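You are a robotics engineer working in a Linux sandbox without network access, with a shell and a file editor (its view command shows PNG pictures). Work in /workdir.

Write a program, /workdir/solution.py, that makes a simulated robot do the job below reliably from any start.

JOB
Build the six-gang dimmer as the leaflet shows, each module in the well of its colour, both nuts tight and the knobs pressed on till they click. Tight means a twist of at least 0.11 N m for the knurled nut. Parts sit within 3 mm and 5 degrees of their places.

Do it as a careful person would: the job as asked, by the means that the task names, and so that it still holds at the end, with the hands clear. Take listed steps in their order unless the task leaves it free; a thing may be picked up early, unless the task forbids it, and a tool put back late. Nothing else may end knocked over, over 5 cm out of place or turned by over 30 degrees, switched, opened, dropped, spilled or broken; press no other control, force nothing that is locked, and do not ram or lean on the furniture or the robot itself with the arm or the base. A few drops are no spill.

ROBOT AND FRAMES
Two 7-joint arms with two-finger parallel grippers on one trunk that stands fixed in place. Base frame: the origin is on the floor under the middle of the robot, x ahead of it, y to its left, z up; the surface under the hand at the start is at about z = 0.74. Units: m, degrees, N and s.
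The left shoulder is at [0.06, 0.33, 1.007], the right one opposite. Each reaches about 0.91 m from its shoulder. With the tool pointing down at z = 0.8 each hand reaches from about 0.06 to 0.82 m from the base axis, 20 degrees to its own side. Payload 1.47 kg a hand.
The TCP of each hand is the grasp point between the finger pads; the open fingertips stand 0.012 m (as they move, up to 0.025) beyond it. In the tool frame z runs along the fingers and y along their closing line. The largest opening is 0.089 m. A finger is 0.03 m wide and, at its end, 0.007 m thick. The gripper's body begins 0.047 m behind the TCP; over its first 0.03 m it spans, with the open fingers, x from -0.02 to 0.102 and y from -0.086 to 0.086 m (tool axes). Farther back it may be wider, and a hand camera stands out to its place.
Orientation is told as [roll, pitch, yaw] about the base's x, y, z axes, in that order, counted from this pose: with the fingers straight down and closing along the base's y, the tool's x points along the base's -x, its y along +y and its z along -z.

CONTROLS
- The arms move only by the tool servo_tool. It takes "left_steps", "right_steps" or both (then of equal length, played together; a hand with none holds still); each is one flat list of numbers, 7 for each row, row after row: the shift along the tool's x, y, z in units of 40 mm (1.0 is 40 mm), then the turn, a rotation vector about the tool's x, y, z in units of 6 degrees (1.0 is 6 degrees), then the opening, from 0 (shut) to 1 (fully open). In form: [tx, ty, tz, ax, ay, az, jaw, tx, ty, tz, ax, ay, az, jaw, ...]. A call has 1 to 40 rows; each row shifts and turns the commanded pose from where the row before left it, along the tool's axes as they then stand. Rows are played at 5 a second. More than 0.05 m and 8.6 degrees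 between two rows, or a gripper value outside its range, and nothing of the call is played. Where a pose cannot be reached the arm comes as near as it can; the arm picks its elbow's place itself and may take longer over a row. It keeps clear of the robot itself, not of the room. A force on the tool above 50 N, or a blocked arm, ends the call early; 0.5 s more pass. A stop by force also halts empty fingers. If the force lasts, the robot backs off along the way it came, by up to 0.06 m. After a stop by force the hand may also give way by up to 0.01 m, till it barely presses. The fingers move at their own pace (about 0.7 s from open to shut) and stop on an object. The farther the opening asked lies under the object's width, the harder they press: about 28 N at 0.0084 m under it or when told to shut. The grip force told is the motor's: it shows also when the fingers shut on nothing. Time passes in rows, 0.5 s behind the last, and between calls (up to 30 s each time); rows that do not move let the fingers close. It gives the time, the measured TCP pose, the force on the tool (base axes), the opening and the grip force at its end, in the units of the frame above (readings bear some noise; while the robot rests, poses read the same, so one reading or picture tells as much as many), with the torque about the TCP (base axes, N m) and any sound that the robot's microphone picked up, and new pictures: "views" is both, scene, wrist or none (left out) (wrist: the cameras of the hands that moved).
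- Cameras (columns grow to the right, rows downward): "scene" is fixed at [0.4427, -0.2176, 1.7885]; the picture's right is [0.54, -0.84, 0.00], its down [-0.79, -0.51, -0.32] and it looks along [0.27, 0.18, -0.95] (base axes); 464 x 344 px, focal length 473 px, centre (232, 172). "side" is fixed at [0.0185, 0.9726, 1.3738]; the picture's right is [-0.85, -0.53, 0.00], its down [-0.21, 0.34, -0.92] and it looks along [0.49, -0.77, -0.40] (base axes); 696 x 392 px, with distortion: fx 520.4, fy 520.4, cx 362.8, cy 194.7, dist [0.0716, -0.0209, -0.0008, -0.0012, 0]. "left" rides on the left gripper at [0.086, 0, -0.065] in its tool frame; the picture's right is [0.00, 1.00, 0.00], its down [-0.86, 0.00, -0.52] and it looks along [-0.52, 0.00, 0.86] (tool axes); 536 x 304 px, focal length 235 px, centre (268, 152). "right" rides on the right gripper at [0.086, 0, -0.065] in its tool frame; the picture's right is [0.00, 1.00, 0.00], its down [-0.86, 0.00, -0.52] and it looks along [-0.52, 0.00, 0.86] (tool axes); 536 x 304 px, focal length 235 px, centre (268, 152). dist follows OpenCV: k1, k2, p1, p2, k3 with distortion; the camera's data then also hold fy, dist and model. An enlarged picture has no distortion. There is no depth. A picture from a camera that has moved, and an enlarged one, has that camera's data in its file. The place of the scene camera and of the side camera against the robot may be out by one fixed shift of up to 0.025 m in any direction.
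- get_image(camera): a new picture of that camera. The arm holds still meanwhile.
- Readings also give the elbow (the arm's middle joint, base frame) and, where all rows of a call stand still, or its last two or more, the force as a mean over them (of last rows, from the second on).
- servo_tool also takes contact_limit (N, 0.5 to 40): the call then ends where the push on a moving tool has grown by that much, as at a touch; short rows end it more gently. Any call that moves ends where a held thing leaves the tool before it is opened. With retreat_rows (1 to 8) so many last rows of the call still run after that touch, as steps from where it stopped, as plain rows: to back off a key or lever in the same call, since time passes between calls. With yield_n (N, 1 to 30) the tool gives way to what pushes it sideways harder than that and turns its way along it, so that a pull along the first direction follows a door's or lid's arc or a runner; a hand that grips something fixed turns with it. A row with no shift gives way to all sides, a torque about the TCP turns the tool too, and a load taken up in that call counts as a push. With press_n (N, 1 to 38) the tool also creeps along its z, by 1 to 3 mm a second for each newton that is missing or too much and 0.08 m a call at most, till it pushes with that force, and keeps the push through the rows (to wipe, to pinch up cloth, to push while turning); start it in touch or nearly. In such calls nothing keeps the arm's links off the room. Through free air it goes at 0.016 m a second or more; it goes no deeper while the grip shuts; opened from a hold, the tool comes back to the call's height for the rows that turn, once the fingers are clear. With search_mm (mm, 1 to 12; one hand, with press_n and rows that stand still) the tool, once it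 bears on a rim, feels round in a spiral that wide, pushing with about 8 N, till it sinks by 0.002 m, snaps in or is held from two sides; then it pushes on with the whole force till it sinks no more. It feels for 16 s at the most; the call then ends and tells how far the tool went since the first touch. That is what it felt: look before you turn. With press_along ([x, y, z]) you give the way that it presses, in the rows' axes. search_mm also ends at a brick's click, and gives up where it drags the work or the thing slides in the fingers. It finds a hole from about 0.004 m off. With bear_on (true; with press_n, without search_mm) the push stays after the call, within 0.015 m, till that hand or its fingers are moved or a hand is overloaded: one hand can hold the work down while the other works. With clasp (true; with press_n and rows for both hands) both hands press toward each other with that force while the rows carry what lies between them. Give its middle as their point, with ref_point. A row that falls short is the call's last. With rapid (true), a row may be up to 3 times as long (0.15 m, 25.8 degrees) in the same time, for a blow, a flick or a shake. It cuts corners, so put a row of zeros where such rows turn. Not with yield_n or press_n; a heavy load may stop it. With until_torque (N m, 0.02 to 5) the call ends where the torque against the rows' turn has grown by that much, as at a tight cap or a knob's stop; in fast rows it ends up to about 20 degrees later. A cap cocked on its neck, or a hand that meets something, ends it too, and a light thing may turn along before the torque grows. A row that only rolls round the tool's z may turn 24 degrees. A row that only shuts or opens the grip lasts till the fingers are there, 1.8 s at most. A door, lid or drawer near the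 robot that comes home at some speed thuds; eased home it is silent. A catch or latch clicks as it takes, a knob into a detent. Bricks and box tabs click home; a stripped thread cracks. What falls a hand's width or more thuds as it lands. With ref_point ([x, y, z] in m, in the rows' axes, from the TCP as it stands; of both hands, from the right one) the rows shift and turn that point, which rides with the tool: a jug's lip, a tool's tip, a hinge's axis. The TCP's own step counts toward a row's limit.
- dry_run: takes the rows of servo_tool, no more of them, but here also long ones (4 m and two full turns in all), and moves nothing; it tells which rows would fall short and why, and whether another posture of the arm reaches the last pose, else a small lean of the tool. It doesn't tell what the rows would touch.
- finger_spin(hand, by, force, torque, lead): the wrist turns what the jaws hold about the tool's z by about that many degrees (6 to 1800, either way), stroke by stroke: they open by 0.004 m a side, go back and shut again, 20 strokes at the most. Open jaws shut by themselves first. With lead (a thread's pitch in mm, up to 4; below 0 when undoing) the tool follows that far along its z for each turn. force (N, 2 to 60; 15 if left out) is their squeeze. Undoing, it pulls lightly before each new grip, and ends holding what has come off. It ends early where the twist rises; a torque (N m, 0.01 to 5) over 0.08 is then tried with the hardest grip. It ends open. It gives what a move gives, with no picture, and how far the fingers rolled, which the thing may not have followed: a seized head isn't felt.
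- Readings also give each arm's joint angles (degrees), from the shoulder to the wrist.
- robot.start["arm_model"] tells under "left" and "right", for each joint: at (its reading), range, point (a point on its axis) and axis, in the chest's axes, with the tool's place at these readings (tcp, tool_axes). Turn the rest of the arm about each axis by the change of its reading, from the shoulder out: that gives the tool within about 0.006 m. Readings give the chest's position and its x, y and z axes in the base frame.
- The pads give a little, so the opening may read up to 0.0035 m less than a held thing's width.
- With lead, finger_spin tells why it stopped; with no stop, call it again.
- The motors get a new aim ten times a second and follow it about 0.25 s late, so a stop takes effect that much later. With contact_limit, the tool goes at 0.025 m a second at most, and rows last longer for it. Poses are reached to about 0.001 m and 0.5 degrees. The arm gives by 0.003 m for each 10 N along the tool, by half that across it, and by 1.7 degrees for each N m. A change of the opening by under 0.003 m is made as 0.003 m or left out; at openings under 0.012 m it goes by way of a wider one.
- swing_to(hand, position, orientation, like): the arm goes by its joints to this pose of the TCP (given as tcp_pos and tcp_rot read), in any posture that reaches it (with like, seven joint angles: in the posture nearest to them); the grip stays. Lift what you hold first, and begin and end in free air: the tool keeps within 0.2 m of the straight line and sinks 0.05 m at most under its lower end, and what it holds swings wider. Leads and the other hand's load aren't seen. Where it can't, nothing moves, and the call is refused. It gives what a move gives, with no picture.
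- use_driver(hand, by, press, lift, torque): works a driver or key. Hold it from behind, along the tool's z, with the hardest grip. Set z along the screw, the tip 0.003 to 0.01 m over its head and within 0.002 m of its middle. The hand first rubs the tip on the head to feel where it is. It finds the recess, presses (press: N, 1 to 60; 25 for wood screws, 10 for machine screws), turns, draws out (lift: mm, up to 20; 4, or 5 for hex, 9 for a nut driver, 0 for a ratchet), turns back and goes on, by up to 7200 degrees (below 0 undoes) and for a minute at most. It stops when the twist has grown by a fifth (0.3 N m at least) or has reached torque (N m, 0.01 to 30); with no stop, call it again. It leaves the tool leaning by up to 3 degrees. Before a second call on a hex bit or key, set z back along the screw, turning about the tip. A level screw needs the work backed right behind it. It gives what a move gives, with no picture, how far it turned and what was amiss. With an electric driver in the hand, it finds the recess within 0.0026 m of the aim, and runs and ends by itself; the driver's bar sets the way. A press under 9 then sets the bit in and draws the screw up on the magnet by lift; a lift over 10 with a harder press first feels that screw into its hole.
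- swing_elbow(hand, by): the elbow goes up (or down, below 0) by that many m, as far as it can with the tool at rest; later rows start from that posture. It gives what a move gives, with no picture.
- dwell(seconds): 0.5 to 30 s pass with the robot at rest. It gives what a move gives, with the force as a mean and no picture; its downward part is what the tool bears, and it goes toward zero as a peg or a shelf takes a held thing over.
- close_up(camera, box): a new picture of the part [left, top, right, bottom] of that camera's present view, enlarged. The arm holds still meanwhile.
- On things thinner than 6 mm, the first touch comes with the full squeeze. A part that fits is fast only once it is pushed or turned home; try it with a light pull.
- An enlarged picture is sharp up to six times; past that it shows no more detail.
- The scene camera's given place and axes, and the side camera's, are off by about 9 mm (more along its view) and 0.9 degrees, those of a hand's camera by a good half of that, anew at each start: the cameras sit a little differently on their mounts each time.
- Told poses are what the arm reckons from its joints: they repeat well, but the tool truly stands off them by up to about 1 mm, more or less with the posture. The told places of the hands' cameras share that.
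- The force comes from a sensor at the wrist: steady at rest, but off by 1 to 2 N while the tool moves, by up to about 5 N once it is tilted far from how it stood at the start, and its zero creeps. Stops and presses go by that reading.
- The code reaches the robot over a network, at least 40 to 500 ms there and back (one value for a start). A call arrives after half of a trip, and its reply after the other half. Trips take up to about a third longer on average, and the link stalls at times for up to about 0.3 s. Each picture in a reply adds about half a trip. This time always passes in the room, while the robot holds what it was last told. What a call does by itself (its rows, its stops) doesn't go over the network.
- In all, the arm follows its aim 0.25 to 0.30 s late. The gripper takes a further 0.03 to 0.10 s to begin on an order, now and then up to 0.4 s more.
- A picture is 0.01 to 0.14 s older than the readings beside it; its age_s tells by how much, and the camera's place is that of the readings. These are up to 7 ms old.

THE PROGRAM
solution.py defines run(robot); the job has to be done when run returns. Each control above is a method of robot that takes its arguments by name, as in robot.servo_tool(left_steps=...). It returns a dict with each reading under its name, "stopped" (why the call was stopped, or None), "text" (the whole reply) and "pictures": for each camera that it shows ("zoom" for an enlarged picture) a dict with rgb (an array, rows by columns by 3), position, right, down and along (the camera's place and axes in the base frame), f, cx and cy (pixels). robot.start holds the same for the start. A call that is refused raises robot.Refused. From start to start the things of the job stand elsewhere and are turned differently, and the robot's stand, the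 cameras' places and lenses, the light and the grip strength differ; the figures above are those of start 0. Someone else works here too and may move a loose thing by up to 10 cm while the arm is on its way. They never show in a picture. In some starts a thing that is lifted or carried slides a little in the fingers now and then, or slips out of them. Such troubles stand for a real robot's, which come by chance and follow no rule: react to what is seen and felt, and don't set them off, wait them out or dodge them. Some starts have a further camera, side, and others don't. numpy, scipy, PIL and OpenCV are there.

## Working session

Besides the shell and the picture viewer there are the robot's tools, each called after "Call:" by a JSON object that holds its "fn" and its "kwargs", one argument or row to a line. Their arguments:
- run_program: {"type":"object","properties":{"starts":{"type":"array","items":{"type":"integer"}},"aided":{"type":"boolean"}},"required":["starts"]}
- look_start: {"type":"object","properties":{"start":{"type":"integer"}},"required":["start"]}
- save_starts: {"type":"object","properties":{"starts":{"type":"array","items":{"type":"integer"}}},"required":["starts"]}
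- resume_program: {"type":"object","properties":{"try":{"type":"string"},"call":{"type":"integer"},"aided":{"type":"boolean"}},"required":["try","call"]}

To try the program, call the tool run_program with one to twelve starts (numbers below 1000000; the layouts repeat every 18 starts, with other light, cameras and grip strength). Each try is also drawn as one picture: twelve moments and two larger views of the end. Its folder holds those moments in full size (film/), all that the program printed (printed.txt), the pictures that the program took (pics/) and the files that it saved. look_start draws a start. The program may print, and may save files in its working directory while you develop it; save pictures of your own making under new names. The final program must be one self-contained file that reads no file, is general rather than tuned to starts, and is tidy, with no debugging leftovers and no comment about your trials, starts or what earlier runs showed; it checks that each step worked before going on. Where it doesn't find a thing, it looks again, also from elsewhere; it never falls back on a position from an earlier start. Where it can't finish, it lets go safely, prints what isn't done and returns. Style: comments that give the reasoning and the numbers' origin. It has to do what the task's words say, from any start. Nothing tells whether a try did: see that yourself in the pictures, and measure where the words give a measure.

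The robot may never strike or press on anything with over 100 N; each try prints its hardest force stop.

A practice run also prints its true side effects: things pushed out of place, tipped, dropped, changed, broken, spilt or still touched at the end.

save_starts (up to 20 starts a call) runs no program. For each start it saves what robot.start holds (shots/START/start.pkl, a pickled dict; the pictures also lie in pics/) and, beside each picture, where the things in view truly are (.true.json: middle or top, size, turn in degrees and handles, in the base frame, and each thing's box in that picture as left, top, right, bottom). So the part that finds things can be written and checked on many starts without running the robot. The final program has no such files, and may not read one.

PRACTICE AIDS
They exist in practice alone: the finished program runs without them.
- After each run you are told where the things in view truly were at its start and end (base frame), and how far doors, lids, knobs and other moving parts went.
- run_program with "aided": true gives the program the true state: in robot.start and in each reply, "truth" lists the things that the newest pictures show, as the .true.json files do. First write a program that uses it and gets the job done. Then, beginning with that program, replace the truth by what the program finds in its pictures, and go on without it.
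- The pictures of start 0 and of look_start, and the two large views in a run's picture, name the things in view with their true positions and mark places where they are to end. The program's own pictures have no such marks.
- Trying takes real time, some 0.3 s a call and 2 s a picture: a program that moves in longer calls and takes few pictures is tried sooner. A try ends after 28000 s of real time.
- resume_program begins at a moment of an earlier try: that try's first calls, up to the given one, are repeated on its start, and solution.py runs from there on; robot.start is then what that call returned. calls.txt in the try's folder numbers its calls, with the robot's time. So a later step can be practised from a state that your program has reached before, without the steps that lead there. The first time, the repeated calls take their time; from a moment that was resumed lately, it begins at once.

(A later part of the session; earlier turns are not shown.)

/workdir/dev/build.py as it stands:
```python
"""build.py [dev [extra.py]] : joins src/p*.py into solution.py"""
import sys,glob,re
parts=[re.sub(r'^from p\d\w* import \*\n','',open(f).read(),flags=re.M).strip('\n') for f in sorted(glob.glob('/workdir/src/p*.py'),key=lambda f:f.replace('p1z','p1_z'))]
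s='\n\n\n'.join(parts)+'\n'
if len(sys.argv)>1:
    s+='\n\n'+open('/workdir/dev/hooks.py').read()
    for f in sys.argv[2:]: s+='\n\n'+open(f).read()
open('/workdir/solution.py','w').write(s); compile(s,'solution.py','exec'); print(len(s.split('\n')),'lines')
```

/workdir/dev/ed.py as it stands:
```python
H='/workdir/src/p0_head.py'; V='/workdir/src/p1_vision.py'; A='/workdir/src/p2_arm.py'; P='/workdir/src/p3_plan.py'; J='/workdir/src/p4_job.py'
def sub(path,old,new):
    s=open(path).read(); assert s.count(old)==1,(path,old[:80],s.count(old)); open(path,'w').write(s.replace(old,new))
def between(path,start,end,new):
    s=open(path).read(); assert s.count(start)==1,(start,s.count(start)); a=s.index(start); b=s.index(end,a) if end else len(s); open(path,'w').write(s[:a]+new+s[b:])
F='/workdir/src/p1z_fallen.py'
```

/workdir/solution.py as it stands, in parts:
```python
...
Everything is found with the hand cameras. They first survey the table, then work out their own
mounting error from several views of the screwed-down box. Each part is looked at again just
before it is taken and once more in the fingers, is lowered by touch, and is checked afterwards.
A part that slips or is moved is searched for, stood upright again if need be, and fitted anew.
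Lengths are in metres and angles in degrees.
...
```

Call:
{"fn": "run_program", "kwargs": {
  "starts": [81008,144009,45015,36005]
}}

```text
start 81008: the program ran to its end; ended at 167 s after 70 calls; force stops 0; side effects: none; picture: runs/046_start81008/film.png
truly, at the start (base frame, m): dimmer module middle [0.621, -0.147, 0.762], turned 5.0 degrees; dimmer module middle [0.721, 0.06, 0.762], turned 55.0 degrees; dimmer module middle [0.902, -0.221, 0.762], turned 74.0 degrees; dimmer module middle [0.767, 0.153, 0.762], turned 127.0 degrees; dimmer module middle [0.517, 0.109, 0.762], turned 117.0 degrees; dimmer module middle [0.692, -0.01, 0.762], turned 155.0 degrees; faceplate middle [0.685, 0.379, 0.775], turned -76.0 degrees; knurled nut middle [0.716, 0.122, 0.747], turned -153.0 degrees; knurled nut middle [0.805, -0.045, 0.747], turned -72.0 degrees; dimmer knob middle [0.654, -0.35, 0.748], turned 40.0 degrees; dimmer knob middle [0.573, -0.02, 0.748], turned -161.0 degrees; dimmer knob middle [0.712, -0.275, 0.748], turned -33.0 degrees; dimmer knob middle [0.684, 0.233, 0.748], turned -141.0 degrees; dimmer knob middle [0.864, 0.348, 0.748], turned -105.0 degrees; dimmer knob middle [0.761, 0.215, 0.748], turned -33.0 degrees
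truly, at the end (base frame, m): dimmer module middle [0.621, -0.147, 0.762], turned 5.0 degrees; dimmer module middle [0.721, 0.06, 0.762], turned 55.0 degrees; dimmer module middle [0.902, -0.221, 0.762], turned 74.0 degrees; dimmer module middle [0.767, 0.153, 0.762], turned 127.0 degrees; dimmer module middle [0.517, 0.109, 0.762], turned 117.0 degrees; dimmer module middle [0.692, -0.01, 0.762], turned 155.0 degrees; faceplate middle [0.685, 0.379, 0.775], turned -76.0 degrees; knurled nut middle [0.716, 0.122, 0.747], turned -153.0 degrees; knurled nut middle [0.805, -0.045, 0.747], turned -72.0 degrees; dimmer knob middle [0.654, -0.35, 0.748], turned 40.0 degrees; dimmer knob middle [0.573, -0.02, 0.748], turned -161.0 degrees; dimmer knob middle [0.712, -0.275, 0.748], turned -33.0 degrees; dimmer knob middle [0.684, 0.233, 0.748], turned -141.0 degrees; dimmer knob middle [0.864, 0.348, 0.748], turned -105.0 degrees; dimmer knob middle [0.761, 0.215, 0.748], turned -33.0 degrees; plate rest middle [0.685, 0.379, 0.758], turned -76.0 degrees
t=166 cpu=21 pics=28

start 144009: the program ran to its end; ended at 135 s after 69 calls; force stops 0; side effects: none; picture: runs/046_start144009/film.png
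truly, at the start (base frame, m): dimmer module middle [0.48, -0.245, 0.762], turned -128.0 degrees; dimmer module middle [0.798, -0.212, 0.762], turned 77.0 degrees; dimmer module middle [0.527, -0.171, 0.762], turned -31.0 degrees; dimmer module middle [0.484, -0.081, 0.762], turned 165.0 degrees; dimmer module middle [0.669, -0.398, 0.762], turned -24.0 degrees; dimmer module middle [0.741, -0.12, 0.762], turned -176.0 degrees; faceplate middle [0.576, 0.319, 0.775], turned -112.0 degrees; knurled nut middle [0.7, -0.06, 0.747], turned 6.0 degrees; knurled nut middle [0.566, 0.206, 0.747], turned 17.0 degrees; dimmer knob middle [0.81, -0.008, 0.748], turned -163.0 degrees; dimmer knob middle [0.617, -0.389, 0.748], turned 71.0 degrees; dimmer knob middle [0.643, -0.118, 0.748], turned 111.0 degrees; dimmer knob middle [0.687, 0.286, 0.748], turned 45.0 degrees; dimmer knob middle [0.758, 0.441, 0.748], turned -75.0 degrees; dimmer knob middle [0.782, 0.392, 0.748], turned 44.0 degrees
truly, at the end (base frame, m): dimmer module middle [0.48, -0.245, 0.762], turned -128.0 degrees; dimmer module middle [0.798, -0.212, 0.762], turned 77.0 degrees; dimmer module middle [0.527, -0.171, 0.762], turned -31.0 degrees; dimmer module middle [0.484, -0.081, 0.762], turned 165.0 degrees; dimmer module middle [0.669, -0.398, 0.762], turned -24.0 degrees; dimmer module middle [0.741, -0.12, 0.762], turned -176.0 degrees; faceplate middle [0.576, 0.319, 0.775], turned -112.0 degrees; knurled nut middle [0.7, -0.06, 0.747], turned 6.0 degrees; knurled nut middle [0.566, 0.206, 0.747], turned 17.0 degrees; dimmer knob middle [0.81, -0.008, 0.748], turned -163.0 degrees; dimmer knob middle [0.617, -0.389, 0.748], turned 71.0 degrees; dimmer knob middle [0.643, -0.118, 0.748],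 turned 111.0 degrees; dimmer knob middle [0.687, 0.286, 0.748], turned 45.0 degrees; dimmer knob middle [0.758, 0.441, 0.748], turned -75.0 degrees; dimmer knob middle [0.782, 0.392, 0.748], turned 44.0 degrees; plate rest middle [0.576, 0.319, 0.758], turned -112.0 degrees
t=135 cpu=21 pics=28

start 45015: the program ran to its end; ended at 139 s after 70 calls; force stops 0; side effects: none; picture: runs/046_start45015/film.png
truly, at the start (base frame, m): dimmer module middle [0.697, -0.203, 0.762], turned -73.0 degrees; dimmer module middle [0.559, -0.353, 0.762], turned 97.0 degrees; dimmer module middle [0.772, 0.08, 0.762], turned -29.0 degrees; dimmer module middle [0.606, -0.104, 0.762], turned 155.0 degrees; dimmer module middle [0.498, -0.127, 0.762], turned -80.0 degrees; dimmer module middle [0.567, -0.176, 0.762], turned 113.0 degrees; faceplate middle [0.547, 0.302, 0.775], turned -115.0 degrees; knurled nut middle [0.773, 0.162, 0.747], turned 88.0 degrees; knurled nut middle [0.758, -0.214, 0.747], turned 99.0 degrees; dimmer knob middle [0.729, -0.146, 0.748], turned -26.0 degrees; dimmer knob middle [0.749, -0.09, 0.748], turned 7.0 degrees; dimmer knob middle [0.651, -0.26, 0.748], turned -127.0 degrees; dimmer knob middle [0.483, 0.051, 0.748], turned 51.0 degrees; dimmer knob middle [0.779, 0.242, 0.748], turned 58.0 degrees; dimmer knob middle [0.848, 0.404, 0.748], turned 110.0 degrees; plate rest middle [0.547, 0.302, 0.758], turned -115.0 degrees
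truly, at the end (base frame, m): dimmer module middle [0.697, -0.203, 0.762], turned -73.0 degrees; dimmer module middle [0.559, -0.353, 0.762], turned 97.0 degrees; dimmer module middle [0.772, 0.08, 0.762], turned -29.0 degrees; dimmer module middle [0.606, -0.104, 0.762], turned 155.0 degrees; dimmer module middle [0.498, -0.127, 0.762], turned -80.0 degrees; dimmer module middle [0.567, -0.176, 0.762], turned 113.0 degrees; faceplate middle [0.547, 0.302, 0.775], turned -115.0 degrees; knurled nut middle [0.773, 0.162, 0.747], turned 88.0 degrees; knurled nut middle [0.758, -0.214, 0.747], turned 99.0 degrees; dimmer knob middle [0.729, -0.146, 0.748], turned -26.0 degrees; dimmer knob middle [0.749, -0.09, 0.748], turned 7.0 degrees; dimmer knob middle [0.651, -0.26, 0.748], turned -127.0 degrees; dimmer knob middle [0.483, 0.051, 0.748], turned 51.0 degrees; dimmer knob middle [0.779, 0.242, 0.748], turned 58.0 degrees; dimmer knob middle [0.848, 0.404, 0.748], turned 110.0 degrees; plate rest middle [0.547, 0.302, 0.758], turned -115.0 degrees
t=139 cpu=21 pics=28

start 36005: the program ran to its end; ended at 154 s after 68 calls; force stops 0; side effects: none; picture: runs/046_start36005/film.png
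truly, at the start (base frame, m): dimmer module middle [0.449, -0.384, 0.762], turned 88.0 degrees; dimmer module middle [0.742, -0.173, 0.762], turned -149.0 degrees; dimmer module middle [0.673, -0.274, 0.762], turned 6.0 degrees; dimmer module middle [0.704, -0.088, 0.762], turned 149.0 degrees; dimmer module middle [0.796, -0.288, 0.762], turned 89.0 degrees; dimmer module middle [0.522, -0.17, 0.762], turned -110.0 degrees; faceplate middle [0.649, 0.252, 0.775], turned -124.0 degrees; knurled nut middle [0.778, -0.038, 0.747], turned -98.0 degrees; knurled nut middle [0.512, -0.109, 0.747], turned 34.0 degrees; dimmer knob middle [0.525, -0.44, 0.748], turned 121.0 degrees; dimmer knob middle [0.807, -0.194, 0.748], turned -95.0 degrees; dimmer knob middle [0.762, -0.085, 0.748], turned -157.0 degrees; dimmer knob middle [0.611, 0.381, 0.748], turned 131.0 degrees; dimmer knob middle [0.838, 0.282, 0.748], turned 53.0 degrees; dimmer knob middle [0.718, 0.083, 0.748], turned 68.0 degrees; plate rest middle [0.649, 0.252, 0.758], turned -124.0 degrees
truly, at the end (base frame, m): dimmer module middle [0.449, -0.384, 0.762], turned 88.0 degrees; dimmer module middle [0.742, -0.173, 0.762], turned -149.0 degrees; dimmer module middle [0.673, -0.274, 0.762], turned 6.0 degrees; dimmer module middle [0.704, -0.088, 0.762], turned 149.0 degrees; dimmer module middle [0.796, -0.288, 0.762], turned 89.0 degrees; dimmer module middle [0.522, -0.17, 0.762], turned -110.0 degrees; faceplate middle [0.649, 0.252, 0.775], turned -124.0 degrees; knurled nut middle [0.778, -0.038, 0.747], turned -98.0 degrees; knurled nut middle [0.512, -0.109, 0.747], turned 34.0 degrees; dimmer knob middle [0.525, -0.44, 0.748], turned 121.0 degrees; dimmer knob middle [0.807, -0.194,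 0.748], turned -95.0 degrees; dimmer knob middle [0.762, -0.085, 0.748], turned -157.0 degrees; dimmer knob middle [0.611, 0.381, 0.748], turned 131.0 degrees; dimmer knob middle [0.838, 0.282, 0.748], turned 53.0 degrees; dimmer knob middle [0.718, 0.083, 0.748], turned 68.0 degrees; plate rest middle [0.649, 0.252, 0.758], turned -124.0 degrees
t=154 cpu=21 pics=28
```

```bash
cd /workdir && for s in 81008 144009 45015 36005; do echo $s; grep -E "FELT|MOUNT|level/feel_top.*contact_limit.*stopped" runs/046_start$s/log.txt | cut -c1-135; done
```

```text
81008
  93.5 learn_bench/calibrate MOUNT [0.4, -1.1, -4.7] [0.03, 0.49, 0.38] box [609.7, 119.7, 744.0] 90.04 rms 0.09 7
 108.9 level/feel_top #46 r servo 40 {'contact_limit': 3} [610.6, 120.8, 777.3] [0.0, -0.1, -140.7] F [-0.4, -0.2, 0.9] w 0.0 [29, 68, 
 108.9 learn_bench/level FELT right -0.5 shift [-0.4, -0.5, -0.6]
 147.2 learn_bench/calibrate MOUNT [-2.7, 0.9, -6.3] [0.02, 0.07, 0.04] box [608.3, 119.4, 744.0] 89.74 rms 0.25 7
 164.0 level/feel_top #68 l servo 5 {'contact_limit': 3} [608.5, 119.9, 774.4] [0.0, -0.2, 158.8] F [-0.2, 0.4, 0.8] w 0.0 [6, 38, 17, 
 164.0 learn_bench/level FELT left -2.9 shift [-0.2, -0.2, -0.0]
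144009
  74.8 learn_bench/calibrate MOUNT [2.6, 2.1, -1.9] [-0.11, 0.02, 0.0] box [610.9, 18.8, 744.0] 90.47 rms 0.26 7
  88.5 level/feel_top #46 r servo 40 {'contact_limit': 3} [609.8, 19.6, 777.1] [0.1, -0.1, -147.4] F [-0.3, 0.0, 0.8] w 0.0 [17, 51, 22
  88.5 learn_bench/level FELT right -0.8 shift [0.7, -0.4, -0.7]
 119.3 learn_bench/calibrate MOUNT [1.6, -0.2, -5.1] [0.18, 0.08, 0.04] box [610.4, 19.5, 744.0] 89.86 rms 0.11 7
 132.7 level/feel_top #67 l servo 40 {'contact_limit': 3} [609.7, 19.9, 777.3] [0.1, -0.2, 150.5] F [-0.2, -0.2, 0.2] w 0.0 [14, 46, 21
 132.7 learn_bench/level FELT left 0.2 shift [0.5, -0.2, 0.2]
45015
  79.2 learn_bench/calibrate MOUNT [-2.6, -1.5, 11.1] [-0.17, -0.11, -0.07] box [611.0, 20.0, 744.0] 89.92 rms 0.1 7
  92.7 level/feel_top #47 r servo 40 {'contact_limit': 3} [610.6, 20.4, 777.3] [0.0, 0.0, -147.4] F [-0.5, 0.0, 0.5] w 0.0 [17, 51, 23,
  92.7 learn_bench/level FELT right -0.4 shift [0.7, 0.1, -0.4]
 124.0 learn_bench/calibrate MOUNT [-2.8, 0.2, 4.3] [-0.08, 0.02, -0.01] box [610.3, 20.4, 744.0] 89.56 rms 0.23 7
 137.3 level/feel_top #68 l servo 40 {'contact_limit': 3} [609.9, 20.2, 778.1] [0.3, 0.0, 150.5] F [0.2, 0.0, 0.6] w 0.0 [13, 46, 22, 8
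 137.3 learn_bench/level FELT left 0.9 shift [0.5, 0.1, 0.0]
36005
  85.6 learn_bench/calibrate MOUNT [1.1, 0.6, -8.9] [0.36, 0.01, 0.0] box [610.9, 20.8, 744.0] 89.94 rms 0.1 7
 100.4 level/feel_top #45 r servo 40 {'contact_limit': 3} [610.1, 21.0, 777.6] [-0.1, 0.1, -147.4] F [-0.2, 0.4, 0.2] w 0.0 [17, 51, 23
 100.4 learn_bench/level FELT right -0.1 shift [0.6, 0.1, -0.5]
 136.8 learn_bench/calibrate MOUNT [2.7, 0.5, 0.7] [-0.2, -0.28, -0.17] box [611.2, 21.5, 744.0] 90.85 rms 0.09 7
 151.5 level/feel_top #66 l servo 40 {'contact_limit': 3} [610.8, 21.1, 778.0] [0.0, 0.0, 150.6] F [0.0, 0.4, 0.9] w 0.0 [13, 46, 21, 8
 151.5 learn_bench/level FELT left 0.9 shift [0.3, 0.1, 0.2]
```

```bash
cd /workdir/dev && cat > e20.py <<'EOF'
from ed import *
sub(H, '''mounting error from several views of the screwed-down box. Each part is looked at again just
before it is taken and once more in the fingers, is lowered by touch, and is checked afterwards.
''', '''mounting error from several views of the screwed-down box, where each hand also feels its true
height. Each part is looked at again just before it is taken and once more in the fingers, is
lowered by touch, and is checked afterwards.
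''')
EOF
python e20.py && cd .. && python dev/build.py && cp solution.py dev/solution_047.py && diff dev/solution_044.py solution.py | grep -c '^[<>]'; python -m pyflakes solution.py 2>&1 | head; grep -nE "STATE|log\(|pickle|open\(" solution.py; python -c "
for s in [1999,5997,22216,40001,77785,177778,422219,565472,822212,13999,977794]: print(s%18,end=' ')"; ls runs | grep -E "start(1999|5997|22216|40001|77785|177778|422219|565472|822212|13999|977794)$"
```

```text
1908 lines
57
python3.13: No module named pyflakes
508:        plan = view.plan(np.log(view.rgb + 10), BENCH, TABLE + 0.01)
651:            shade = 3 * np.log(self.view.rgb + 10)
1 3 4 5 7 10 11 2 8 13 16 
```

Call:
{"fn": "run_program", "kwargs": {
  "starts": [81008,1999,5997,22216,40001,77785,177778,422219,565472,822212,13999,977794]
}}

```text
start 81008: the program ran to its end; ended at 1578 s after 554 calls; force stops 0; side effects: none; picture: runs/047_start81008/film.png
truly, at the start (base frame, m): dimmer module middle [0.621, -0.147, 0.762], turned 5.0 degrees; dimmer module middle [0.721, 0.06, 0.762], turned 55.0 degrees; dimmer module middle [0.902, -0.221, 0.762], turned 74.0 degrees; dimmer module middle [0.767, 0.153, 0.762], turned 127.0 degrees; dimmer module middle [0.517, 0.109, 0.762], turned 117.0 degrees; dimmer module middle [0.692, -0.01, 0.762], turned 155.0 degrees; faceplate middle [0.685, 0.379, 0.775], turned -76.0 degrees; knurled nut middle [0.716, 0.122, 0.747], turned -153.0 degrees; knurled nut middle [0.805, -0.045, 0.747], turned -72.0 degrees; dimmer knob middle [0.654, -0.35, 0.748], turned 40.0 degrees; dimmer knob middle [0.573, -0.02, 0.748], turned -161.0 degrees; dimmer knob middle [0.712, -0.275, 0.748], turned -33.0 degrees; dimmer knob middle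 [0.684, 0.233, 0.748], turned -141.0 degrees; dimmer knob middle [0.864, 0.348, 0.748], turned -105.0 degrees; dimmer knob middle [0.761, 0.215, 0.748], turned -33.0 degrees
truly, at the end (base frame, m): dimmer module middle [0.58, 0.155, 0.766], turned 90.0 degrees; dimmer module middle [0.58, 0.12, 0.766], turned 90.0 degrees; dimmer module middle [0.64, 0.155, 0.766], turned 90.0 degrees; dimmer module middle [0.58, 0.084, 0.766], turned 90.0 degrees; dimmer module middle [0.64, 0.12, 0.766], turned 90.0 degrees; dimmer module middle [0.64, 0.085, 0.766], turned 90.0 degrees; faceplate middle [0.61, 0.12, 0.773], turned 90.0 degrees; knurled nut middle [0.61, 0.059, 0.783], turned 98.0 degrees; knurled nut middle [0.61, 0.181, 0.783], turned -150.0 degrees; dimmer knob middle [0.58, 0.12, 0.786], turned 130.0 degrees; dimmer knob middle [0.58, 0.084, 0.786], turned 153.0 degrees; dimmer knob middle [0.58, 0.155, 0.786], turned 56.0 degrees; dimmer knob middle [0.64, 0.12, 0.786], turned 68.0 degrees; dimmer knob middle [0.64, 0.155, 0.786], turned -92.0 degrees; dimmer knob middle [0.64, 0.085, 0.786], turned -109.0 degrees; plate rest middle [0.685, 0.379, 0.758], turned -76.0 degrees
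532 s: the part slipped out of the fingers
1388 s: the part slipped out of the fingers
The dimmer is built.

start 1999: the program ran to its end; ended at 1253 s after 493 calls; force stops 0; side effects: none; picture: runs/047_start1999/film.png
truly, at the start (base frame, m): dimmer module middle [0.518, -0.312, 0.762], turned 103.0 degrees; dimmer module middle [0.725, -0.051, 0.762], turned 79.0 degrees; dimmer module middle [0.669, -0.164, 0.762], turned 145.0 degrees; dimmer module middle [0.812, -0.079, 0.762], turned -91.0 degrees; dimmer module middle [0.711, -0.235, 0.762], turned 97.0 degrees; dimmer module middle [0.478, 0.079, 0.762], turned -177.0 degrees; faceplate middle [0.621, 0.306, 0.775], turned -105.0 degrees; knurled nut middle [0.819, 0.173, 0.747], turned 39.0 degrees; knurled nut middle [0.621, -0.367, 0.747], turned -163.0 degrees; dimmer knob middle [0.543, -0.094, 0.748], turned 176.0 degrees; dimmer knob middle [0.451, -0.228, 0.748], turned -4.0 degrees; dimmer knob middle [0.752, -0.178, 0.748], turned -98.0 degrees; dimmer knob middle [0.73, 0.13, 0.748], turned 92.0 degrees; dimmer knob middle [0.553, 0.159, 0.748], turned -101.0 degrees; dimmer knob middle [0.717, 0.228, 0.748], turned 75.0 degrees; plate rest middle [0.621, 0.306, 0.758], turned -105.0 degrees
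truly, at the end (base frame, m): dimmer module middle [0.58, 0.056, 0.766], turned -90.0 degrees; dimmer module middle [0.64, 0.02, 0.766], turned 90.0 degrees; dimmer module middle [0.58, -0.016, 0.766], turned -90.0 degrees; dimmer module middle [0.64, 0.055, 0.766], turned -90.0 degrees; dimmer module middle [0.58, 0.02, 0.766], turned 90.0 degrees; dimmer module middle [0.64, -0.015, 0.766], turned 90.0 degrees; faceplate middle [0.61, 0.021, 0.773], turned 90.0 degrees; knurled nut middle [0.61, -0.041, 0.783], turned -66.0 degrees; knurled nut middle [0.61, 0.081, 0.783], turned -88.0 degrees; dimmer knob middle [0.64, -0.015, 0.786], turned 175.0 degrees; dimmer knob middle [0.58, -0.016, 0.786], turned -34.0 degrees; dimmer knob middle [0.58, 0.056, 0.786], turned -23.0 degrees; dimmer knob middle [0.64, 0.02, 0.786], turned 17.0 degrees; dimmer knob middle [0.64, 0.055, 0.786], turned 172.0 degrees; dimmer knob middle [0.58, 0.02, 0.786], turned 0.0 degrees; plate rest middle [0.621, 0.306, 0.758], turned -105.0 degrees
363 s: no knob stands at [ 0.61 -0.08]
958 s: the fingers did not find the knob
1114 s: no part that is needed can be taken
The dimmer is built.

start 5997: the program ran to its end; ended at 1222 s after 490 calls; force stops 0; side effects: none; picture: runs/047_start5997/film.png
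truly, at the start (base frame, m): dimmer module middle [0.783, 0.056, 0.762], turned 133.0 degrees; dimmer module middle [0.643, -0.078, 0.762], turned -179.0 degrees; dimmer module middle [0.628, -0.413, 0.762], turned -65.0 degrees; dimmer module middle [0.723, 0.076, 0.762], turned -93.0 degrees; dimmer module middle [0.542, -0.26, 0.762], turned -70.0 degrees; dimmer module middle [0.734, -0.239, 0.762], turned -170.0 degrees; faceplate middle [0.608, 0.3, 0.775], turned -79.0 degrees; knurled nut middle [0.741, 0.148, 0.747], turned 45.0 degrees; dimmer knob middle [0.524, -0.108, 0.748], turned 153.0 degrees; dimmer knob middle [0.544, -0.192, 0.748], turned 53.0 degrees; dimmer knob middle [0.743, -0.071, 0.748], turned 128.0 degrees; dimmer knob middle [0.743, 0.231, 0.748], turned 162.0 degrees; dimmer knob middle [0.568, 0.187, 0.748], turned 103.0 degrees; dimmer knob middle [0.652, 0.181, 0.748], turned -31.0 degrees; plate rest middle [0.608, 0.3, 0.758], turned -79.0 degrees
truly, at the end (base frame, m): dimmer module middle [0.64, 0.034, 0.766], turned 90.0 degrees; dimmer module middle [0.58, 0.07, 0.766], turned -90.0 degrees; dimmer module middle [0.58, 0.034, 0.766], turned 90.0 degrees; dimmer module middle [0.64, 0.105, 0.766], turned -90.0 degrees; dimmer module middle [0.64, 0.07, 0.766], turned 90.0 degrees; dimmer module middle [0.58, 0.106, 0.766], turned -90.0 degrees; faceplate middle [0.61, 0.07, 0.773], turned -90.0 degrees; knurled nut middle [0.61, 0.131, 0.783], turned -47.0 degrees; knurled nut middle [0.61, 0.009, 0.783], turned -17.0 degrees; dimmer knob middle [0.58, 0.034, 0.786], turned 108.0 degrees; dimmer knob middle [0.58, 0.106, 0.786], turned 129.0 degrees; dimmer knob middle [0.58, 0.07, 0.786], turned -156.0 degrees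; dimmer knob middle [0.64, 0.034, 0.786], turned 87.0 degrees; dimmer knob middle [0.64, 0.07, 0.786], turned 118.0 degrees; dimmer knob middle [0.64, 0.105, 0.786], turned -111.0 degrees; plate rest middle [0.608, 0.3, 0.758], turned -79.0 degrees
280 s: the part slipped out of the fingers
1159 s: no knob stands at [0.65 0.18]
The dimmer is built.

start 22216: the program ran to its end; ended at 1551 s after 601 calls; force stops 0; side effects: none; picture: runs/047_start22216/film.png
truly, at the start (base frame, m): dimmer module middle [0.711, -0.242, 0.762], turned -157.0 degrees; dimmer module middle [0.58, -0.437, 0.762], turned -175.0 degrees; dimmer module middle [0.729, -0.037, 0.762], turned -116.0 degrees; dimmer module middle [0.817, -0.161, 0.762], turned 109.0 degrees; dimmer module middle [0.745, -0.11, 0.762], turned 126.0 degrees; dimmer module middle [0.443, 0.03, 0.762], turned 84.0 degrees; faceplate middle [0.581, 0.278, 0.775], turned -55.0 degrees; knurled nut middle [0.732, 0.072, 0.747], turned -14.0 degrees; knurled nut middle [0.454, -0.096, 0.747], turned 12.0 degrees; dimmer knob middle [0.795, 0.116, 0.748], turned 47.0 degrees; dimmer knob middle [0.682, -0.185, 0.748], turned 160.0 degrees; dimmer knob middle [0.712, 0.119, 0.748], turned -59.0 degrees; dimmer knob middle [0.53, 0.131, 0.748], turned -83.0 degrees; dimmer knob middle [0.497, 0.079, 0.748], turned 4.0 degrees; dimmer knob middle [0.709, 0.253, 0.748], turned 121.0 degrees; plate rest middle [0.581, 0.278, 0.758], turned -55.0 degrees
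truly, at the end (base frame, m): dimmer module middle [0.58, 0.056, 0.766], turned -90.0 degrees; dimmer module middle [0.58, 0.02, 0.766], turned -90.0 degrees; dimmer module middle [0.64, 0.056, 0.766], turned -90.0 degrees; dimmer module middle [0.58, -0.016, 0.766], turned -90.0 degrees; dimmer module middle [0.64, 0.02, 0.766], turned -90.0 degrees; dimmer module middle [0.64, -0.015, 0.766], turned 90.0 degrees; faceplate middle [0.61, 0.02, 0.773], turned -91.0 degrees; knurled nut middle [0.61, 0.081, 0.783], turned -123.0 degrees; knurled nut middle [0.61, -0.041, 0.783], turned -50.0 degrees; dimmer knob middle [0.64, 0.056, 0.786], turned -28.0 degrees; dimmer knob middle [0.58, 0.056, 0.786], turned -123.0 degrees; dimmer knob middle [0.64, -0.015, 0.786], turned -164.0 degrees; dimmer knob middle [0.64, 0.02, 0.786], turned -80.0 degrees; dimmer knob middle [0.58, -0.016, 0.786], turned -71.0 degrees; dimmer knob middle [0.58, 0.02, 0.786], turned 45.0 degrees; plate rest middle [0.581, 0.278, 0.758], turned -55.0 degrees
263 s: no module stands at [ 0.72 -0.2 ]
475 s: the part slipped out of the fingers
600 s: the fingers did not find the knob
1261 s: the fingers did not find the knob
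The dimmer is built.

start 40001: the program ran to its end; ended at 1058 s after 408 calls; force stops 0; side effects: none; picture: runs/047_start40001/film.png
truly, at the start (base frame, m): dimmer module middle [0.449, -0.384, 0.762], turned 88.0 degrees; dimmer module middle [0.742, -0.173, 0.762], turned -149.0 degrees; dimmer module middle [0.673, -0.274, 0.762], turned 6.0 degrees; dimmer module middle [0.704, -0.088, 0.762], turned 149.0 degrees; dimmer module middle [0.796, -0.288, 0.762], turned 89.0 degrees; dimmer module middle [0.522, -0.17, 0.762], turned -110.0 degrees; faceplate middle [0.649, 0.252, 0.775], turned -124.0 degrees; knurled nut middle [0.778, -0.038, 0.747], turned -98.0 degrees; knurled nut middle [0.512, -0.109, 0.747], turned 34.0 degrees; dimmer knob middle [0.525, -0.44, 0.748], turned 121.0 degrees; dimmer knob middle [0.807, -0.194, 0.748], turned -95.0 degrees; dimmer knob middle [0.762, -0.085, 0.748], turned -157.0 degrees; dimmer knob middle [0.611, 0.381, 0.748], turned 131.0 degrees; dimmer knob middle [0.838, 0.282, 0.748], turned 53.0 degrees; dimmer knob middle [0.718, 0.083, 0.748], turned 68.0 degrees; plate rest middle [0.649, 0.252, 0.758], turned -124.0 degrees
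truly, at the end (base frame, m): dimmer module middle [0.64, -0.015, 0.766], turned -90.0 degrees; dimmer module middle [0.58, 0.02, 0.766], turned -90.0 degrees; dimmer module middle [0.58, -0.015, 0.766], turned 90.0 degrees; dimmer module middle [0.64, 0.055, 0.766], turned -90.0 degrees; dimmer module middle [0.64, 0.02, 0.766], turned 90.0 degrees; dimmer module middle [0.58, 0.055, 0.766], turned -90.0 degrees; faceplate middle [0.61, 0.02, 0.773], turned -90.0 degrees; knurled nut middle [0.61, -0.041, 0.783], turned -42.0 degrees; knurled nut middle [0.61, 0.081, 0.783], turned 79.0 degrees; dimmer knob middle [0.58, 0.055, 0.786], turned -132.0 degrees; dimmer knob middle [0.64, 0.055, 0.786], turned -20.0 degrees; dimmer knob middle [0.58, 0.02, 0.786], turned -83.0 degrees; dimmer knob middle [0.58, -0.015, 0.786], turned 40.0 degrees; dimmer knob middle [0.64, 0.02, 0.786], turned -7.0 degrees; dimmer knob middle [0.64, -0.015, 0.786], turned -23.0 degrees; plate rest middle [0.649, 0.252, 0.758], turned -124.0 degrees
The dimmer is built.

start 77785: the program ran to its end; ended at 1330 s after 547 calls; force stops 0; side effects: none; picture: runs/047_start77785/film.png
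truly, at the start (base frame, m): dimmer module middle [0.671, -0.038, 0.762], turned 154.0 degrees; dimmer module middle [0.729, -0.248, 0.762], turned -168.0 degrees; dimmer module middle [0.738, -0.178, 0.762], turned -152.0 degrees; dimmer module middle [0.434, -0.262, 0.762], turned 156.0 degrees; dimmer module middle [0.734, 0.09, 0.762], turned 41.0 degrees; dimmer module middle [0.731, 0.167, 0.762], turned -78.0 degrees; faceplate middle [0.671, 0.363, 0.775], turned -79.0 degrees; knurled nut middle [0.489, -0.252, 0.747], turned -125.0 degrees; knurled nut middle [0.747, -0.001, 0.747], turned -17.0 degrees; dimmer knob middle [0.501, -0.179, 0.748], turned 129.0 degrees; dimmer knob middle [0.445, 0.028, 0.748], turned -81.0 degrees; dimmer knob middle [0.661, -0.136, 0.748], turned 13.0 degrees; dimmer knob middle [0.882, 0.422, 0.748], turned -68.0 degrees; dimmer knob middle [0.415, 0.151, 0.748], turned 136.0 degrees; dimmer knob middle [0.673, 0.476, 0.748], turned 174.0 degrees; plate rest middle [0.671, 0.363, 0.758], turned -79.0 degrees
truly, at the end (base frame, m): dimmer module middle [0.64, 0.085, 0.766], turned 90.0 degrees; dimmer module middle [0.58, 0.12, 0.766], turned -90.0 degrees; dimmer module middle [0.64, 0.156, 0.766], turned -90.0 degrees; dimmer module middle [0.58, 0.084, 0.766], turned -90.0 degrees; dimmer module middle [0.64, 0.121, 0.766], turned -90.0 degrees; dimmer module middle [0.58, 0.156, 0.766], turned -90.0 degrees; faceplate middle [0.61, 0.121, 0.773], turned -89.0 degrees; knurled nut middle [0.61, 0.059, 0.783], turned -67.0 degrees; knurled nut middle [0.61, 0.181, 0.783], turned -90.0 degrees; dimmer knob middle [0.64, 0.085, 0.786], turned 82.0 degrees; dimmer knob middle [0.58, 0.12, 0.786], turned -126.0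 degrees; dimmer knob middle [0.58, 0.156, 0.786], turned 87.0 degrees; dimmer knob middle [0.64, 0.156, 0.786], turned -164.0 degrees; dimmer knob middle [0.58, 0.084, 0.786], turned 77.0 degrees; dimmer knob middle [0.64, 0.121, 0.786], turned 115.0 degrees; plate rest middle [0.671, 0.363, 0.758], turned -79.0 degrees
201 s: the part slipped out of the fingers
385 s: the part slipped out of the fingers
The dimmer is built.

start 177778: the program ran to its end; ended at 1044 s after 394 calls; force stops 0; side effects: none; picture: runs/047_start177778/film.png
truly, at the start (base frame, m): dimmer module middle [0.725, -0.074, 0.762], turned 95.0 degrees; dimmer module middle [0.856, -0.359, 0.762], turned -133.0 degrees; dimmer module middle [0.793, -0.253, 0.762], turned 136.0 degrees; dimmer module middle [0.598, -0.136, 0.762], turned -169.0 degrees; dimmer module middle [0.614, -0.258, 0.762], turned -41.0 degrees; dimmer module middle [0.471, 0.054, 0.762], turned -151.0 degrees; faceplate middle [0.579, 0.204, 0.775], turned -64.0 degrees; knurled nut middle [0.485, -0.054, 0.747], turned -70.0 degrees; knurled nut middle [0.42, -0.094, 0.747], turned -20.0 degrees; dimmer knob middle [0.51, -0.103, 0.748], turned 148.0 degrees; dimmer knob middle [0.73, -0.286, 0.748], turned -6.0 degrees; dimmer knob middle [0.71, -0.404, 0.748], turned 84.0 degrees; dimmer knob middle [0.661, -0.1, 0.748], turned -91.0 degrees; dimmer knob middle [0.795, 0.056, 0.748], turned -89.0 degrees; dimmer knob middle [0.732, 0.094, 0.748], turned 65.0 degrees; plate rest middle [0.579, 0.204, 0.758], turned -64.0 degrees
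truly, at the end (base frame, m): dimmer module middle [0.64, -0.015, 0.766], turned 90.0 degrees; dimmer module middle [0.64, 0.02, 0.766], turned -90.0 degrees; dimmer module middle [0.64, 0.056, 0.766], turned -90.0 degrees; dimmer module middle [0.58, -0.016, 0.766], turned -90.0 degrees; dimmer module middle [0.58, 0.02, 0.766], turned 90.0 degrees; dimmer module middle [0.58, 0.056, 0.766], turned -90.0 degrees; faceplate middle [0.61, 0.02, 0.773], turned -90.0 degrees; knurled nut middle [0.61, 0.081, 0.783], turned -164.0 degrees; knurled nut middle [0.61, -0.041, 0.783], turned -82.0 degrees; dimmer knob middle [0.58, -0.016, 0.786], turned 133.0 degrees; dimmer knob middle [0.58, 0.056, 0.786], turned 83.0 degrees; dimmer knob middle [0.58, 0.02, 0.786], turned 174.0 degrees; dimmer knob middle [0.64, 0.02, 0.786], turned -77.0 degrees; dimmer knob middle [0.64, 0.056, 0.786], turned -164.0 degrees; dimmer knob middle [0.64, -0.015, 0.786], turned -10.0 degrees; plate rest middle [0.579, 0.204, 0.758], turned -64.0 degrees
The dimmer is built.

start 422219: the program ran to its end; ended at 3414 s after 1518 calls; force stops 0; side effects: none; picture: runs/047_start422219/film.png
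truly, at the start (base frame, m): dimmer module middle [0.549, 0.029, 0.762], turned -61.0 degrees; dimmer module middle [0.641, -0.296, 0.762], turned 103.0 degrees; dimmer module middle [0.708, -0.179, 0.762], turned 97.0 degrees; dimmer module middle [0.713, -0.511, 0.762], turned -12.0 degrees; dimmer module middle [0.746, -0.27, 0.762], turned -32.0 degrees; dimmer module middle [0.728, 0.103, 0.762], turned 134.0 degrees; faceplate middle [0.529, 0.19, 0.775], turned -75.0 degrees; knurled nut middle [0.678, -0.235, 0.747], turned -136.0 degrees; knurled nut middle [0.629, -0.451, 0.747], turned 101.0 degrees; dimmer knob middle [0.818, -0.183, 0.748], turned 44.0 degrees; dimmer knob middle [0.625, -0.212, 0.748], turned 49.0 degrees; dimmer knob middle [0.794, -0.113, 0.748], turned -114.0 degrees; dimmer knob middle [0.702, -0.118, 0.748], turned -32.0 degrees; dimmer knob middle [0.656, 0.202, 0.748], turned -90.0 degrees; dimmer knob middle [0.631, 0.145, 0.748], turned -153.0 degrees; plate rest middle [0.529, 0.19, 0.758], turned -75.0 degrees
truly, at the end (base frame, m): dimmer module middle [0.69, -0.066, 0.766], turned -90.0 degrees; dimmer module middle [0.47, 0.07, 0.759], turned -46.0 degrees; dimmer module middle [0.69, 0.005, 0.766], turned 90.0 degrees; dimmer module middle [0.63, -0.066, 0.766], turned 90.0 degrees; dimmer module middle [0.63, -0.03, 0.766], turned 90.0 degrees; dimmer module middle [0.63, 0.006, 0.766], turned 90.0 degrees; faceplate middle [0.661, -0.031, 0.773], turned -90.0 degrees; knurled nut middle [0.66, 0.031, 0.783], turned -79.0 degrees; knurled nut middle [0.66, -0.091, 0.783], turned -171.0 degrees; dimmer knob middle [0.69, -0.066, 0.786], turned 126.0 degrees; dimmer knob middle [0.63, -0.03, 0.786], turned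 124.0 degrees; dimmer knob middle [0.692, -0.026, 0.784], turned -19.0 degrees; dimmer knob middle [0.63, 0.006, 0.786], turned 45.0 degrees; dimmer knob middle [0.69, 0.005, 0.786], turned -165.0 degrees; dimmer knob middle [0.63, -0.066, 0.786], turned 132.0 degrees; plate rest middle [0.529, 0.19, 0.758], turned -75.0 degrees
396 s: the module does not go in
1176 s: the knob does not click
1338 s: the fingers met something beside the knob
1422 s: the knob does not go in
1702 s: the knob does not click
1766 s: the knob does not click
1871 s: no part that is needed can be taken
2097 s: no part that is needed can be taken
2402 s: no part that is needed can be taken
2534 s: no part that is needed can be taken
2878 s: the left hand does not get to [ 0.759 -0.094  0.834]
2915 s: nothing is felt where the part should be
2929 s: no part that is needed can be taken
3190 s: the left hand does not get to [ 0.759 -0.093  0.834]
3226 s: nothing is felt where the part should be
3239 s: no part that is needed can be taken
Not fitted: knob

start 565472: the program ran to its end; ended at 11418 s after 5976 calls; force stops 0; side effects: none; picture: runs/047_start565472/film.png
truly, at the start (base frame, m): dimmer module middle [0.463, -0.088, 0.762], turned -123.0 degrees; dimmer module middle [0.684, -0.334, 0.762], turned -167.0 degrees; dimmer module middle [0.758, -0.25, 0.762], turned -60.0 degrees; dimmer module middle [0.618, 0.038, 0.762], turned 62.0 degrees; dimmer module middle [0.554, 0.007, 0.762], turned -20.0 degrees; dimmer module middle [0.912, -0.525, 0.762], turned -158.0 degrees; faceplate middle [0.692, 0.184, 0.775], turned -108.0 degrees; knurled nut middle [0.624, -0.196, 0.747], turned 76.0 degrees; knurled nut middle [0.805, -0.055, 0.747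], turned 78.0 degrees; dimmer knob middle [0.733, -0.434, 0.748], turned -132.0 degrees; dimmer knob middle [0.532, -0.329, 0.748], turned -11.0 degrees; dimmer knob middle [0.513, -0.379, 0.748], turned -46.0 degrees; dimmer knob middle [0.76, -0.167, 0.748], turned 0.0 degrees; dimmer knob middle [0.796, -0.004, 0.748], turned -149.0 degrees; dimmer knob middle [0.529, 0.172, 0.748], turned 12.0 degrees
truly, at the end (base frame, m): dimmer module middle [0.463, -0.088, 0.762], turned -123.0 degrees; dimmer module middle [0.684, -0.334, 0.762], turned -167.0 degrees; dimmer module middle [0.758, -0.25, 0.762], turned -60.0 degrees; dimmer module middle [0.618, 0.038, 0.762], turned 62.0 degrees; dimmer module middle [0.554, 0.007, 0.762], turned -20.0 degrees; dimmer module middle [0.912, -0.525, 0.762], turned -158.0 degrees; faceplate middle [0.692, 0.184, 0.775], turned -108.0 degrees; knurled nut middle [0.624, -0.196, 0.747], turned 76.0 degrees; knurled nut middle [0.805, -0.055, 0.747], turned 78.0 degrees; dimmer knob middle [0.733, -0.434, 0.748], turned -132.0 degrees; dimmer knob middle [0.532, -0.329, 0.748], turned -11.0 degrees; dimmer knob middle [0.513, -0.379, 0.748], turned -46.0 degrees; dimmer knob middle [0.76, -0.167, 0.748], turned 0.0 degrees; dimmer knob middle [0.796, -0.004, 0.748], turned -149.0 degrees; dimmer knob middle [0.529, 0.172, 0.748], turned 12.0 degrees
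 to [ 0.66  -0.081  0.834]
5814 s: the left hand does not get to [ 0.66  -0.081  0.834]
5959 s: the left hand does not get to [ 0.66  -0.081  0.834]
6106 s: the left hand does not get to [ 0.66  -0.081  0.834]
6241 s: the left hand does not get to [ 0.66  -0.081  0.834]
6384 s: the left hand does not get to [ 0.66  -0.081  0.834]
6533 s: the left hand does not get to [ 0.66  -0.081  0.834]
6666 s: the left hand does not get to [ 0.66  -0.081  0.834]
6811 s: the left hand does not get to [ 0.66  -0.081  0.834]
6956 s: the left hand does not get to [ 0.66  -0.081  0.834]
7095 s: the left hand does not get to [ 0.66  -0.081  0.834]
7238 s: the left hand does not get to [ 0.66  -0.081  0.834]
7382 s: the left hand does not get to [ 0.66  -0.081  0.834]
7520 s: the left hand does not get to [ 0.66  -0.081  0.834]
7663 s: the left hand does not get to [ 0.66  -0.081  0.834]
7810 s: the left hand does not get to [ 0.66  -0.081  0.834]
7945 s: the left hand does not get to [ 0.66  -0.081  0.834]
8087 s: the left hand does not get to [ 0.66  -0.081  0.834]
8242 s: the left hand does not get to [ 0.66  -0.081  0.834]
8382 s: the left hand does not get to [ 0.66  -0.081  0.834]
8529 s: the left hand does not get to [ 0.66  -0.081  0.834]
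8680 s: the left hand does not get to [ 0.66  -0.081  0.834]
8829 s: the left hand does not get to [ 0.66  -0.081  0.834]
8982 s: the left hand does not get to [ 0.66  -0.081  0.834]
9132 s: the left hand does not get to [ 0.66  -0.081  0.834]
9274 s: the left hand does not get to [ 0.66  -0.081  0.834]
9431 s: the left hand does not get to [ 0.66  -0.081  0.834]
9572 s: the left hand does not get to [ 0.66  -0.081  0.834]
9709 s: the left hand does not get to [ 0.66  -0.081  0.834]
9853 s: the left hand does not get to [ 0.66  -0.081  0.834]
9994 s: the left hand does not get to [ 0.66  -0.081  0.834]
10129 s: the left hand does not get to [ 0.66  -0.081  0.834]
10272 s: the left hand does not get to [ 0.66  -0.081  0.834]
10419 s: the left hand does not get to [ 0.66  -0.081  0.834]
10556 s: the left hand does not get to [ 0.66  -0.081  0.834]
10703 s: the left hand does not get to [ 0.66  -0.081  0.834]
10848 s: the left hand does not get to [ 0.66  -0.081  0.834]
10985 s: the left hand does not get to [ 0.66  -0.081  0.834]
11131 s: the left hand does not get to [ 0.66  -0.081  0.834]
11275 s: the left hand does not get to [ 0.66  -0.081  0.834]
11411 s: the left hand does not get to [ 0.66  -0.081  0.834]
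Not fitted: everything

start 822212: the program ran to its end; ended at 1253 s after 459 calls; force stops 0; side effects: none; picture: runs/047_start822212/film.png
truly, at the start (base frame, m): dimmer module middle [0.621, -0.147, 0.762], turned 5.0 degrees; dimmer module middle [0.721, 0.06, 0.762], turned 55.0 degrees; dimmer module middle [0.902, -0.221, 0.762], turned 74.0 degrees; dimmer module middle [0.767, 0.153, 0.762], turned 127.0 degrees; dimmer module middle [0.517, 0.109, 0.762], turned 117.0 degrees; dimmer module middle [0.692, -0.01, 0.762], turned 155.0 degrees; faceplate middle [0.685, 0.379, 0.775], turned -76.0 degrees; knurled nut middle [0.716, 0.122, 0.747], turned -153.0 degrees; knurled nut middle [0.805, -0.045, 0.747], turned -72.0 degrees; dimmer knob middle [0.654, -0.35, 0.748], turned 40.0 degrees; dimmer knob middle [0.573, -0.02, 0.748], turned -161.0 degrees; dimmer knob middle [0.712, -0.275, 0.748], turned -33.0 degrees; dimmer knob middle [0.684, 0.233, 0.748], turned -141.0 degrees; dimmer knob middle [0.864, 0.348, 0.748], turned -105.0 degrees; dimmer knob middle [0.761, 0.215, 0.748], turned -33.0 degrees
truly, at the end (base frame, m): dimmer module middle [0.58, 0.155, 0.766], turned 90.0 degrees; dimmer module middle [0.58, 0.12, 0.766], turned 90.0 degrees; dimmer module middle [0.64, 0.155, 0.766], turned 90.0 degrees; dimmer module middle [0.58, 0.085, 0.766], turned 90.0 degrees; dimmer module middle [0.64, 0.12, 0.766], turned 90.0 degrees; dimmer module middle [0.64, 0.084, 0.766], turned 90.0 degrees; faceplate middle [0.61, 0.12, 0.773], turned -90.0 degrees; knurled nut middle [0.61, 0.059, 0.783], turned 99.0 degrees; knurled nut middle [0.61, 0.181, 0.783], turned -149.0 degrees; dimmer knob middle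 [0.58, 0.12, 0.786], turned 129.0 degrees; dimmer knob middle [0.58, 0.085, 0.786], turned 154.0 degrees; dimmer knob middle [0.58, 0.155, 0.786], turned 56.0 degrees; dimmer knob middle [0.64, 0.12, 0.786], turned 68.0 degrees; dimmer knob middle [0.64, 0.155, 0.786], turned 162.0 degrees; dimmer knob middle [0.64, 0.084, 0.786], turned -108.0 degrees; plate rest middle [0.685, 0.379, 0.758], turned -76.0 degrees
The dimmer is built.

start 13999: the program ran to its end; ended at 1014 s after 390 calls; force stops 0; side effects: none; picture: runs/047_start13999/film.png
truly, at the start (base frame, m): dimmer module middle [0.68, -0.184, 0.762], turned 147.0 degrees; dimmer module middle [0.573, -0.081, 0.762], turned -152.0 degrees; dimmer module middle [0.819, -0.196, 0.762], turned -123.0 degrees; dimmer module middle [0.61, -0.305, 0.762], turned -115.0 degrees; dimmer module middle [0.738, 0.087, 0.762], turned -25.0 degrees; dimmer module middle [0.435, 0.065, 0.762], turned 165.0 degrees; faceplate middle [0.502, 0.341, 0.775], turned -115.0 degrees; knurled nut middle [0.69, 0.001, 0.747], turned -40.0 degrees; knurled nut middle [0.638, -0.005, 0.747], turned 82.0 degrees; dimmer knob middle [0.719, 0.2, 0.748], turned -59.0 degrees; dimmer knob middle [0.469, -0.104, 0.748], turned -14.0 degrees; dimmer knob middle [0.727, -0.053, 0.748], turned 22.0 degrees; dimmer knob middle [0.516, 0.174, 0.748], turned -14.0 degrees; dimmer knob middle [0.703, 0.357, 0.748], turned -53.0 degrees; dimmer knob middle [0.789, 0.438, 0.748], turned -8.0 degrees; plate rest middle [0.502, 0.341, 0.758], turned -115.0 degrees
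truly, at the end (base frame, m): dimmer module middle [0.58, 0.155, 0.766], turned -90.0 degrees; dimmer module middle [0.58, 0.12, 0.766], turned -90.0 degrees; dimmer module middle [0.64, 0.156, 0.766], turned -90.0 degrees; dimmer module middle [0.58, 0.085, 0.766], turned -90.0 degrees; dimmer module middle [0.64, 0.12, 0.766], turned -90.0 degrees; dimmer module middle [0.64, 0.085, 0.766], turned 90.0 degrees; faceplate middle [0.61, 0.12, 0.773], turned -90.0 degrees; knurled nut middle [0.61, 0.181, 0.783], turned -103.0 degrees; knurled nut middle [0.61, 0.059, 0.783], turned 96.0 degrees; dimmer knob middle [0.64, 0.12, 0.786], turned -149.0 degrees; dimmer knob middle [0.58, 0.085, 0.786], turned -59.0 degrees; dimmer knob middle [0.64, 0.156, 0.786], turned -38.0 degrees; dimmer knob middle [0.58, 0.12, 0.786], turned -83.0 degrees; dimmer knob middle [0.64, 0.085, 0.786], turned -144.0 degrees; dimmer knob middle [0.58, 0.155, 0.786], turned -97.0 degrees; plate rest middle [0.502, 0.341, 0.758], turned -115.0 degrees
The dimmer is built.

start 977794: the program ran to its end; ended at 957 s after 369 calls; force stops 0; side effects: none; picture: runs/047_start977794/film.png
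truly, at the start (base frame, m): dimmer module middle [0.732, -0.16, 0.762], turned -107.0 degrees; dimmer module middle [0.527, -0.574, 0.762], turned -110.0 degrees; dimmer module middle [0.771, -0.316, 0.762], turned -108.0 degrees; dimmer module middle [0.824, -0.259, 0.762], turned -5.0 degrees; dimmer module middle [0.625, -0.398, 0.762], turned -159.0 degrees; dimmer module middle [0.67, -0.283, 0.762], turned 171.0 degrees; faceplate middle [0.668, 0.171, 0.775], turned -115.0 degrees; knurled nut middle [0.62, -0.214, 0.747], turned 97.0 degrees; knurled nut middle [0.631, -0.452, 0.747], turned 109.0 degrees; dimmer knob middle [0.765, -0.059, 0.748], turned 130.0 degrees; dimmer knob middle [0.483, -0.296, 0.748], turned -89.0 degrees; dimmer knob middle [0.723, -0.538, 0.748], turned -59.0 degrees; dimmer knob middle [0.538, -0.197, 0.748], turned -162.0 degrees; dimmer knob middle [0.742, 0.023, 0.748], turned -73.0 degrees; dimmer knob middle [0.462, 0.012, 0.748], turned 91.0 degrees; plate rest middle [0.668, 0.171, 0.758], turned -115.0 degrees
truly, at the end (base frame, m): dimmer module middle [0.64, -0.115, 0.766], turned -90.0 degrees; dimmer module middle [0.64, -0.079, 0.766], turned 90.0 degrees; dimmer module middle [0.58, -0.115, 0.766], turned -90.0 degrees; dimmer module middle [0.64, -0.044, 0.766], turned 90.0 degrees; dimmer module middle [0.58, -0.08, 0.766], turned -90.0 degrees; dimmer module middle [0.58, -0.045, 0.766], turned -90.0 degrees; faceplate middle [0.61, -0.08, 0.773], turned -90.0 degrees; knurled nut middle [0.61, -0.141, 0.783], turned 127.0 degrees; knurled nut middle [0.61, -0.019, 0.783], turned -163.0 degrees; dimmer knob middle [0.64, -0.115, 0.786], turned -155.0 degrees; dimmer knob middle [0.58, -0.045, 0.786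], turned 2.0 degrees; dimmer knob middle [0.58, -0.08, 0.786], turned 47.0 degrees; dimmer knob middle [0.64, -0.079, 0.786], turned -132.0 degrees; dimmer knob middle [0.58, -0.115, 0.786], turned -12.0 degrees; dimmer knob middle [0.64, -0.044, 0.786], turned 136.0 degrees; plate rest middle [0.668, 0.171, 0.758], turned -115.0 degrees
The dimmer is built.
```

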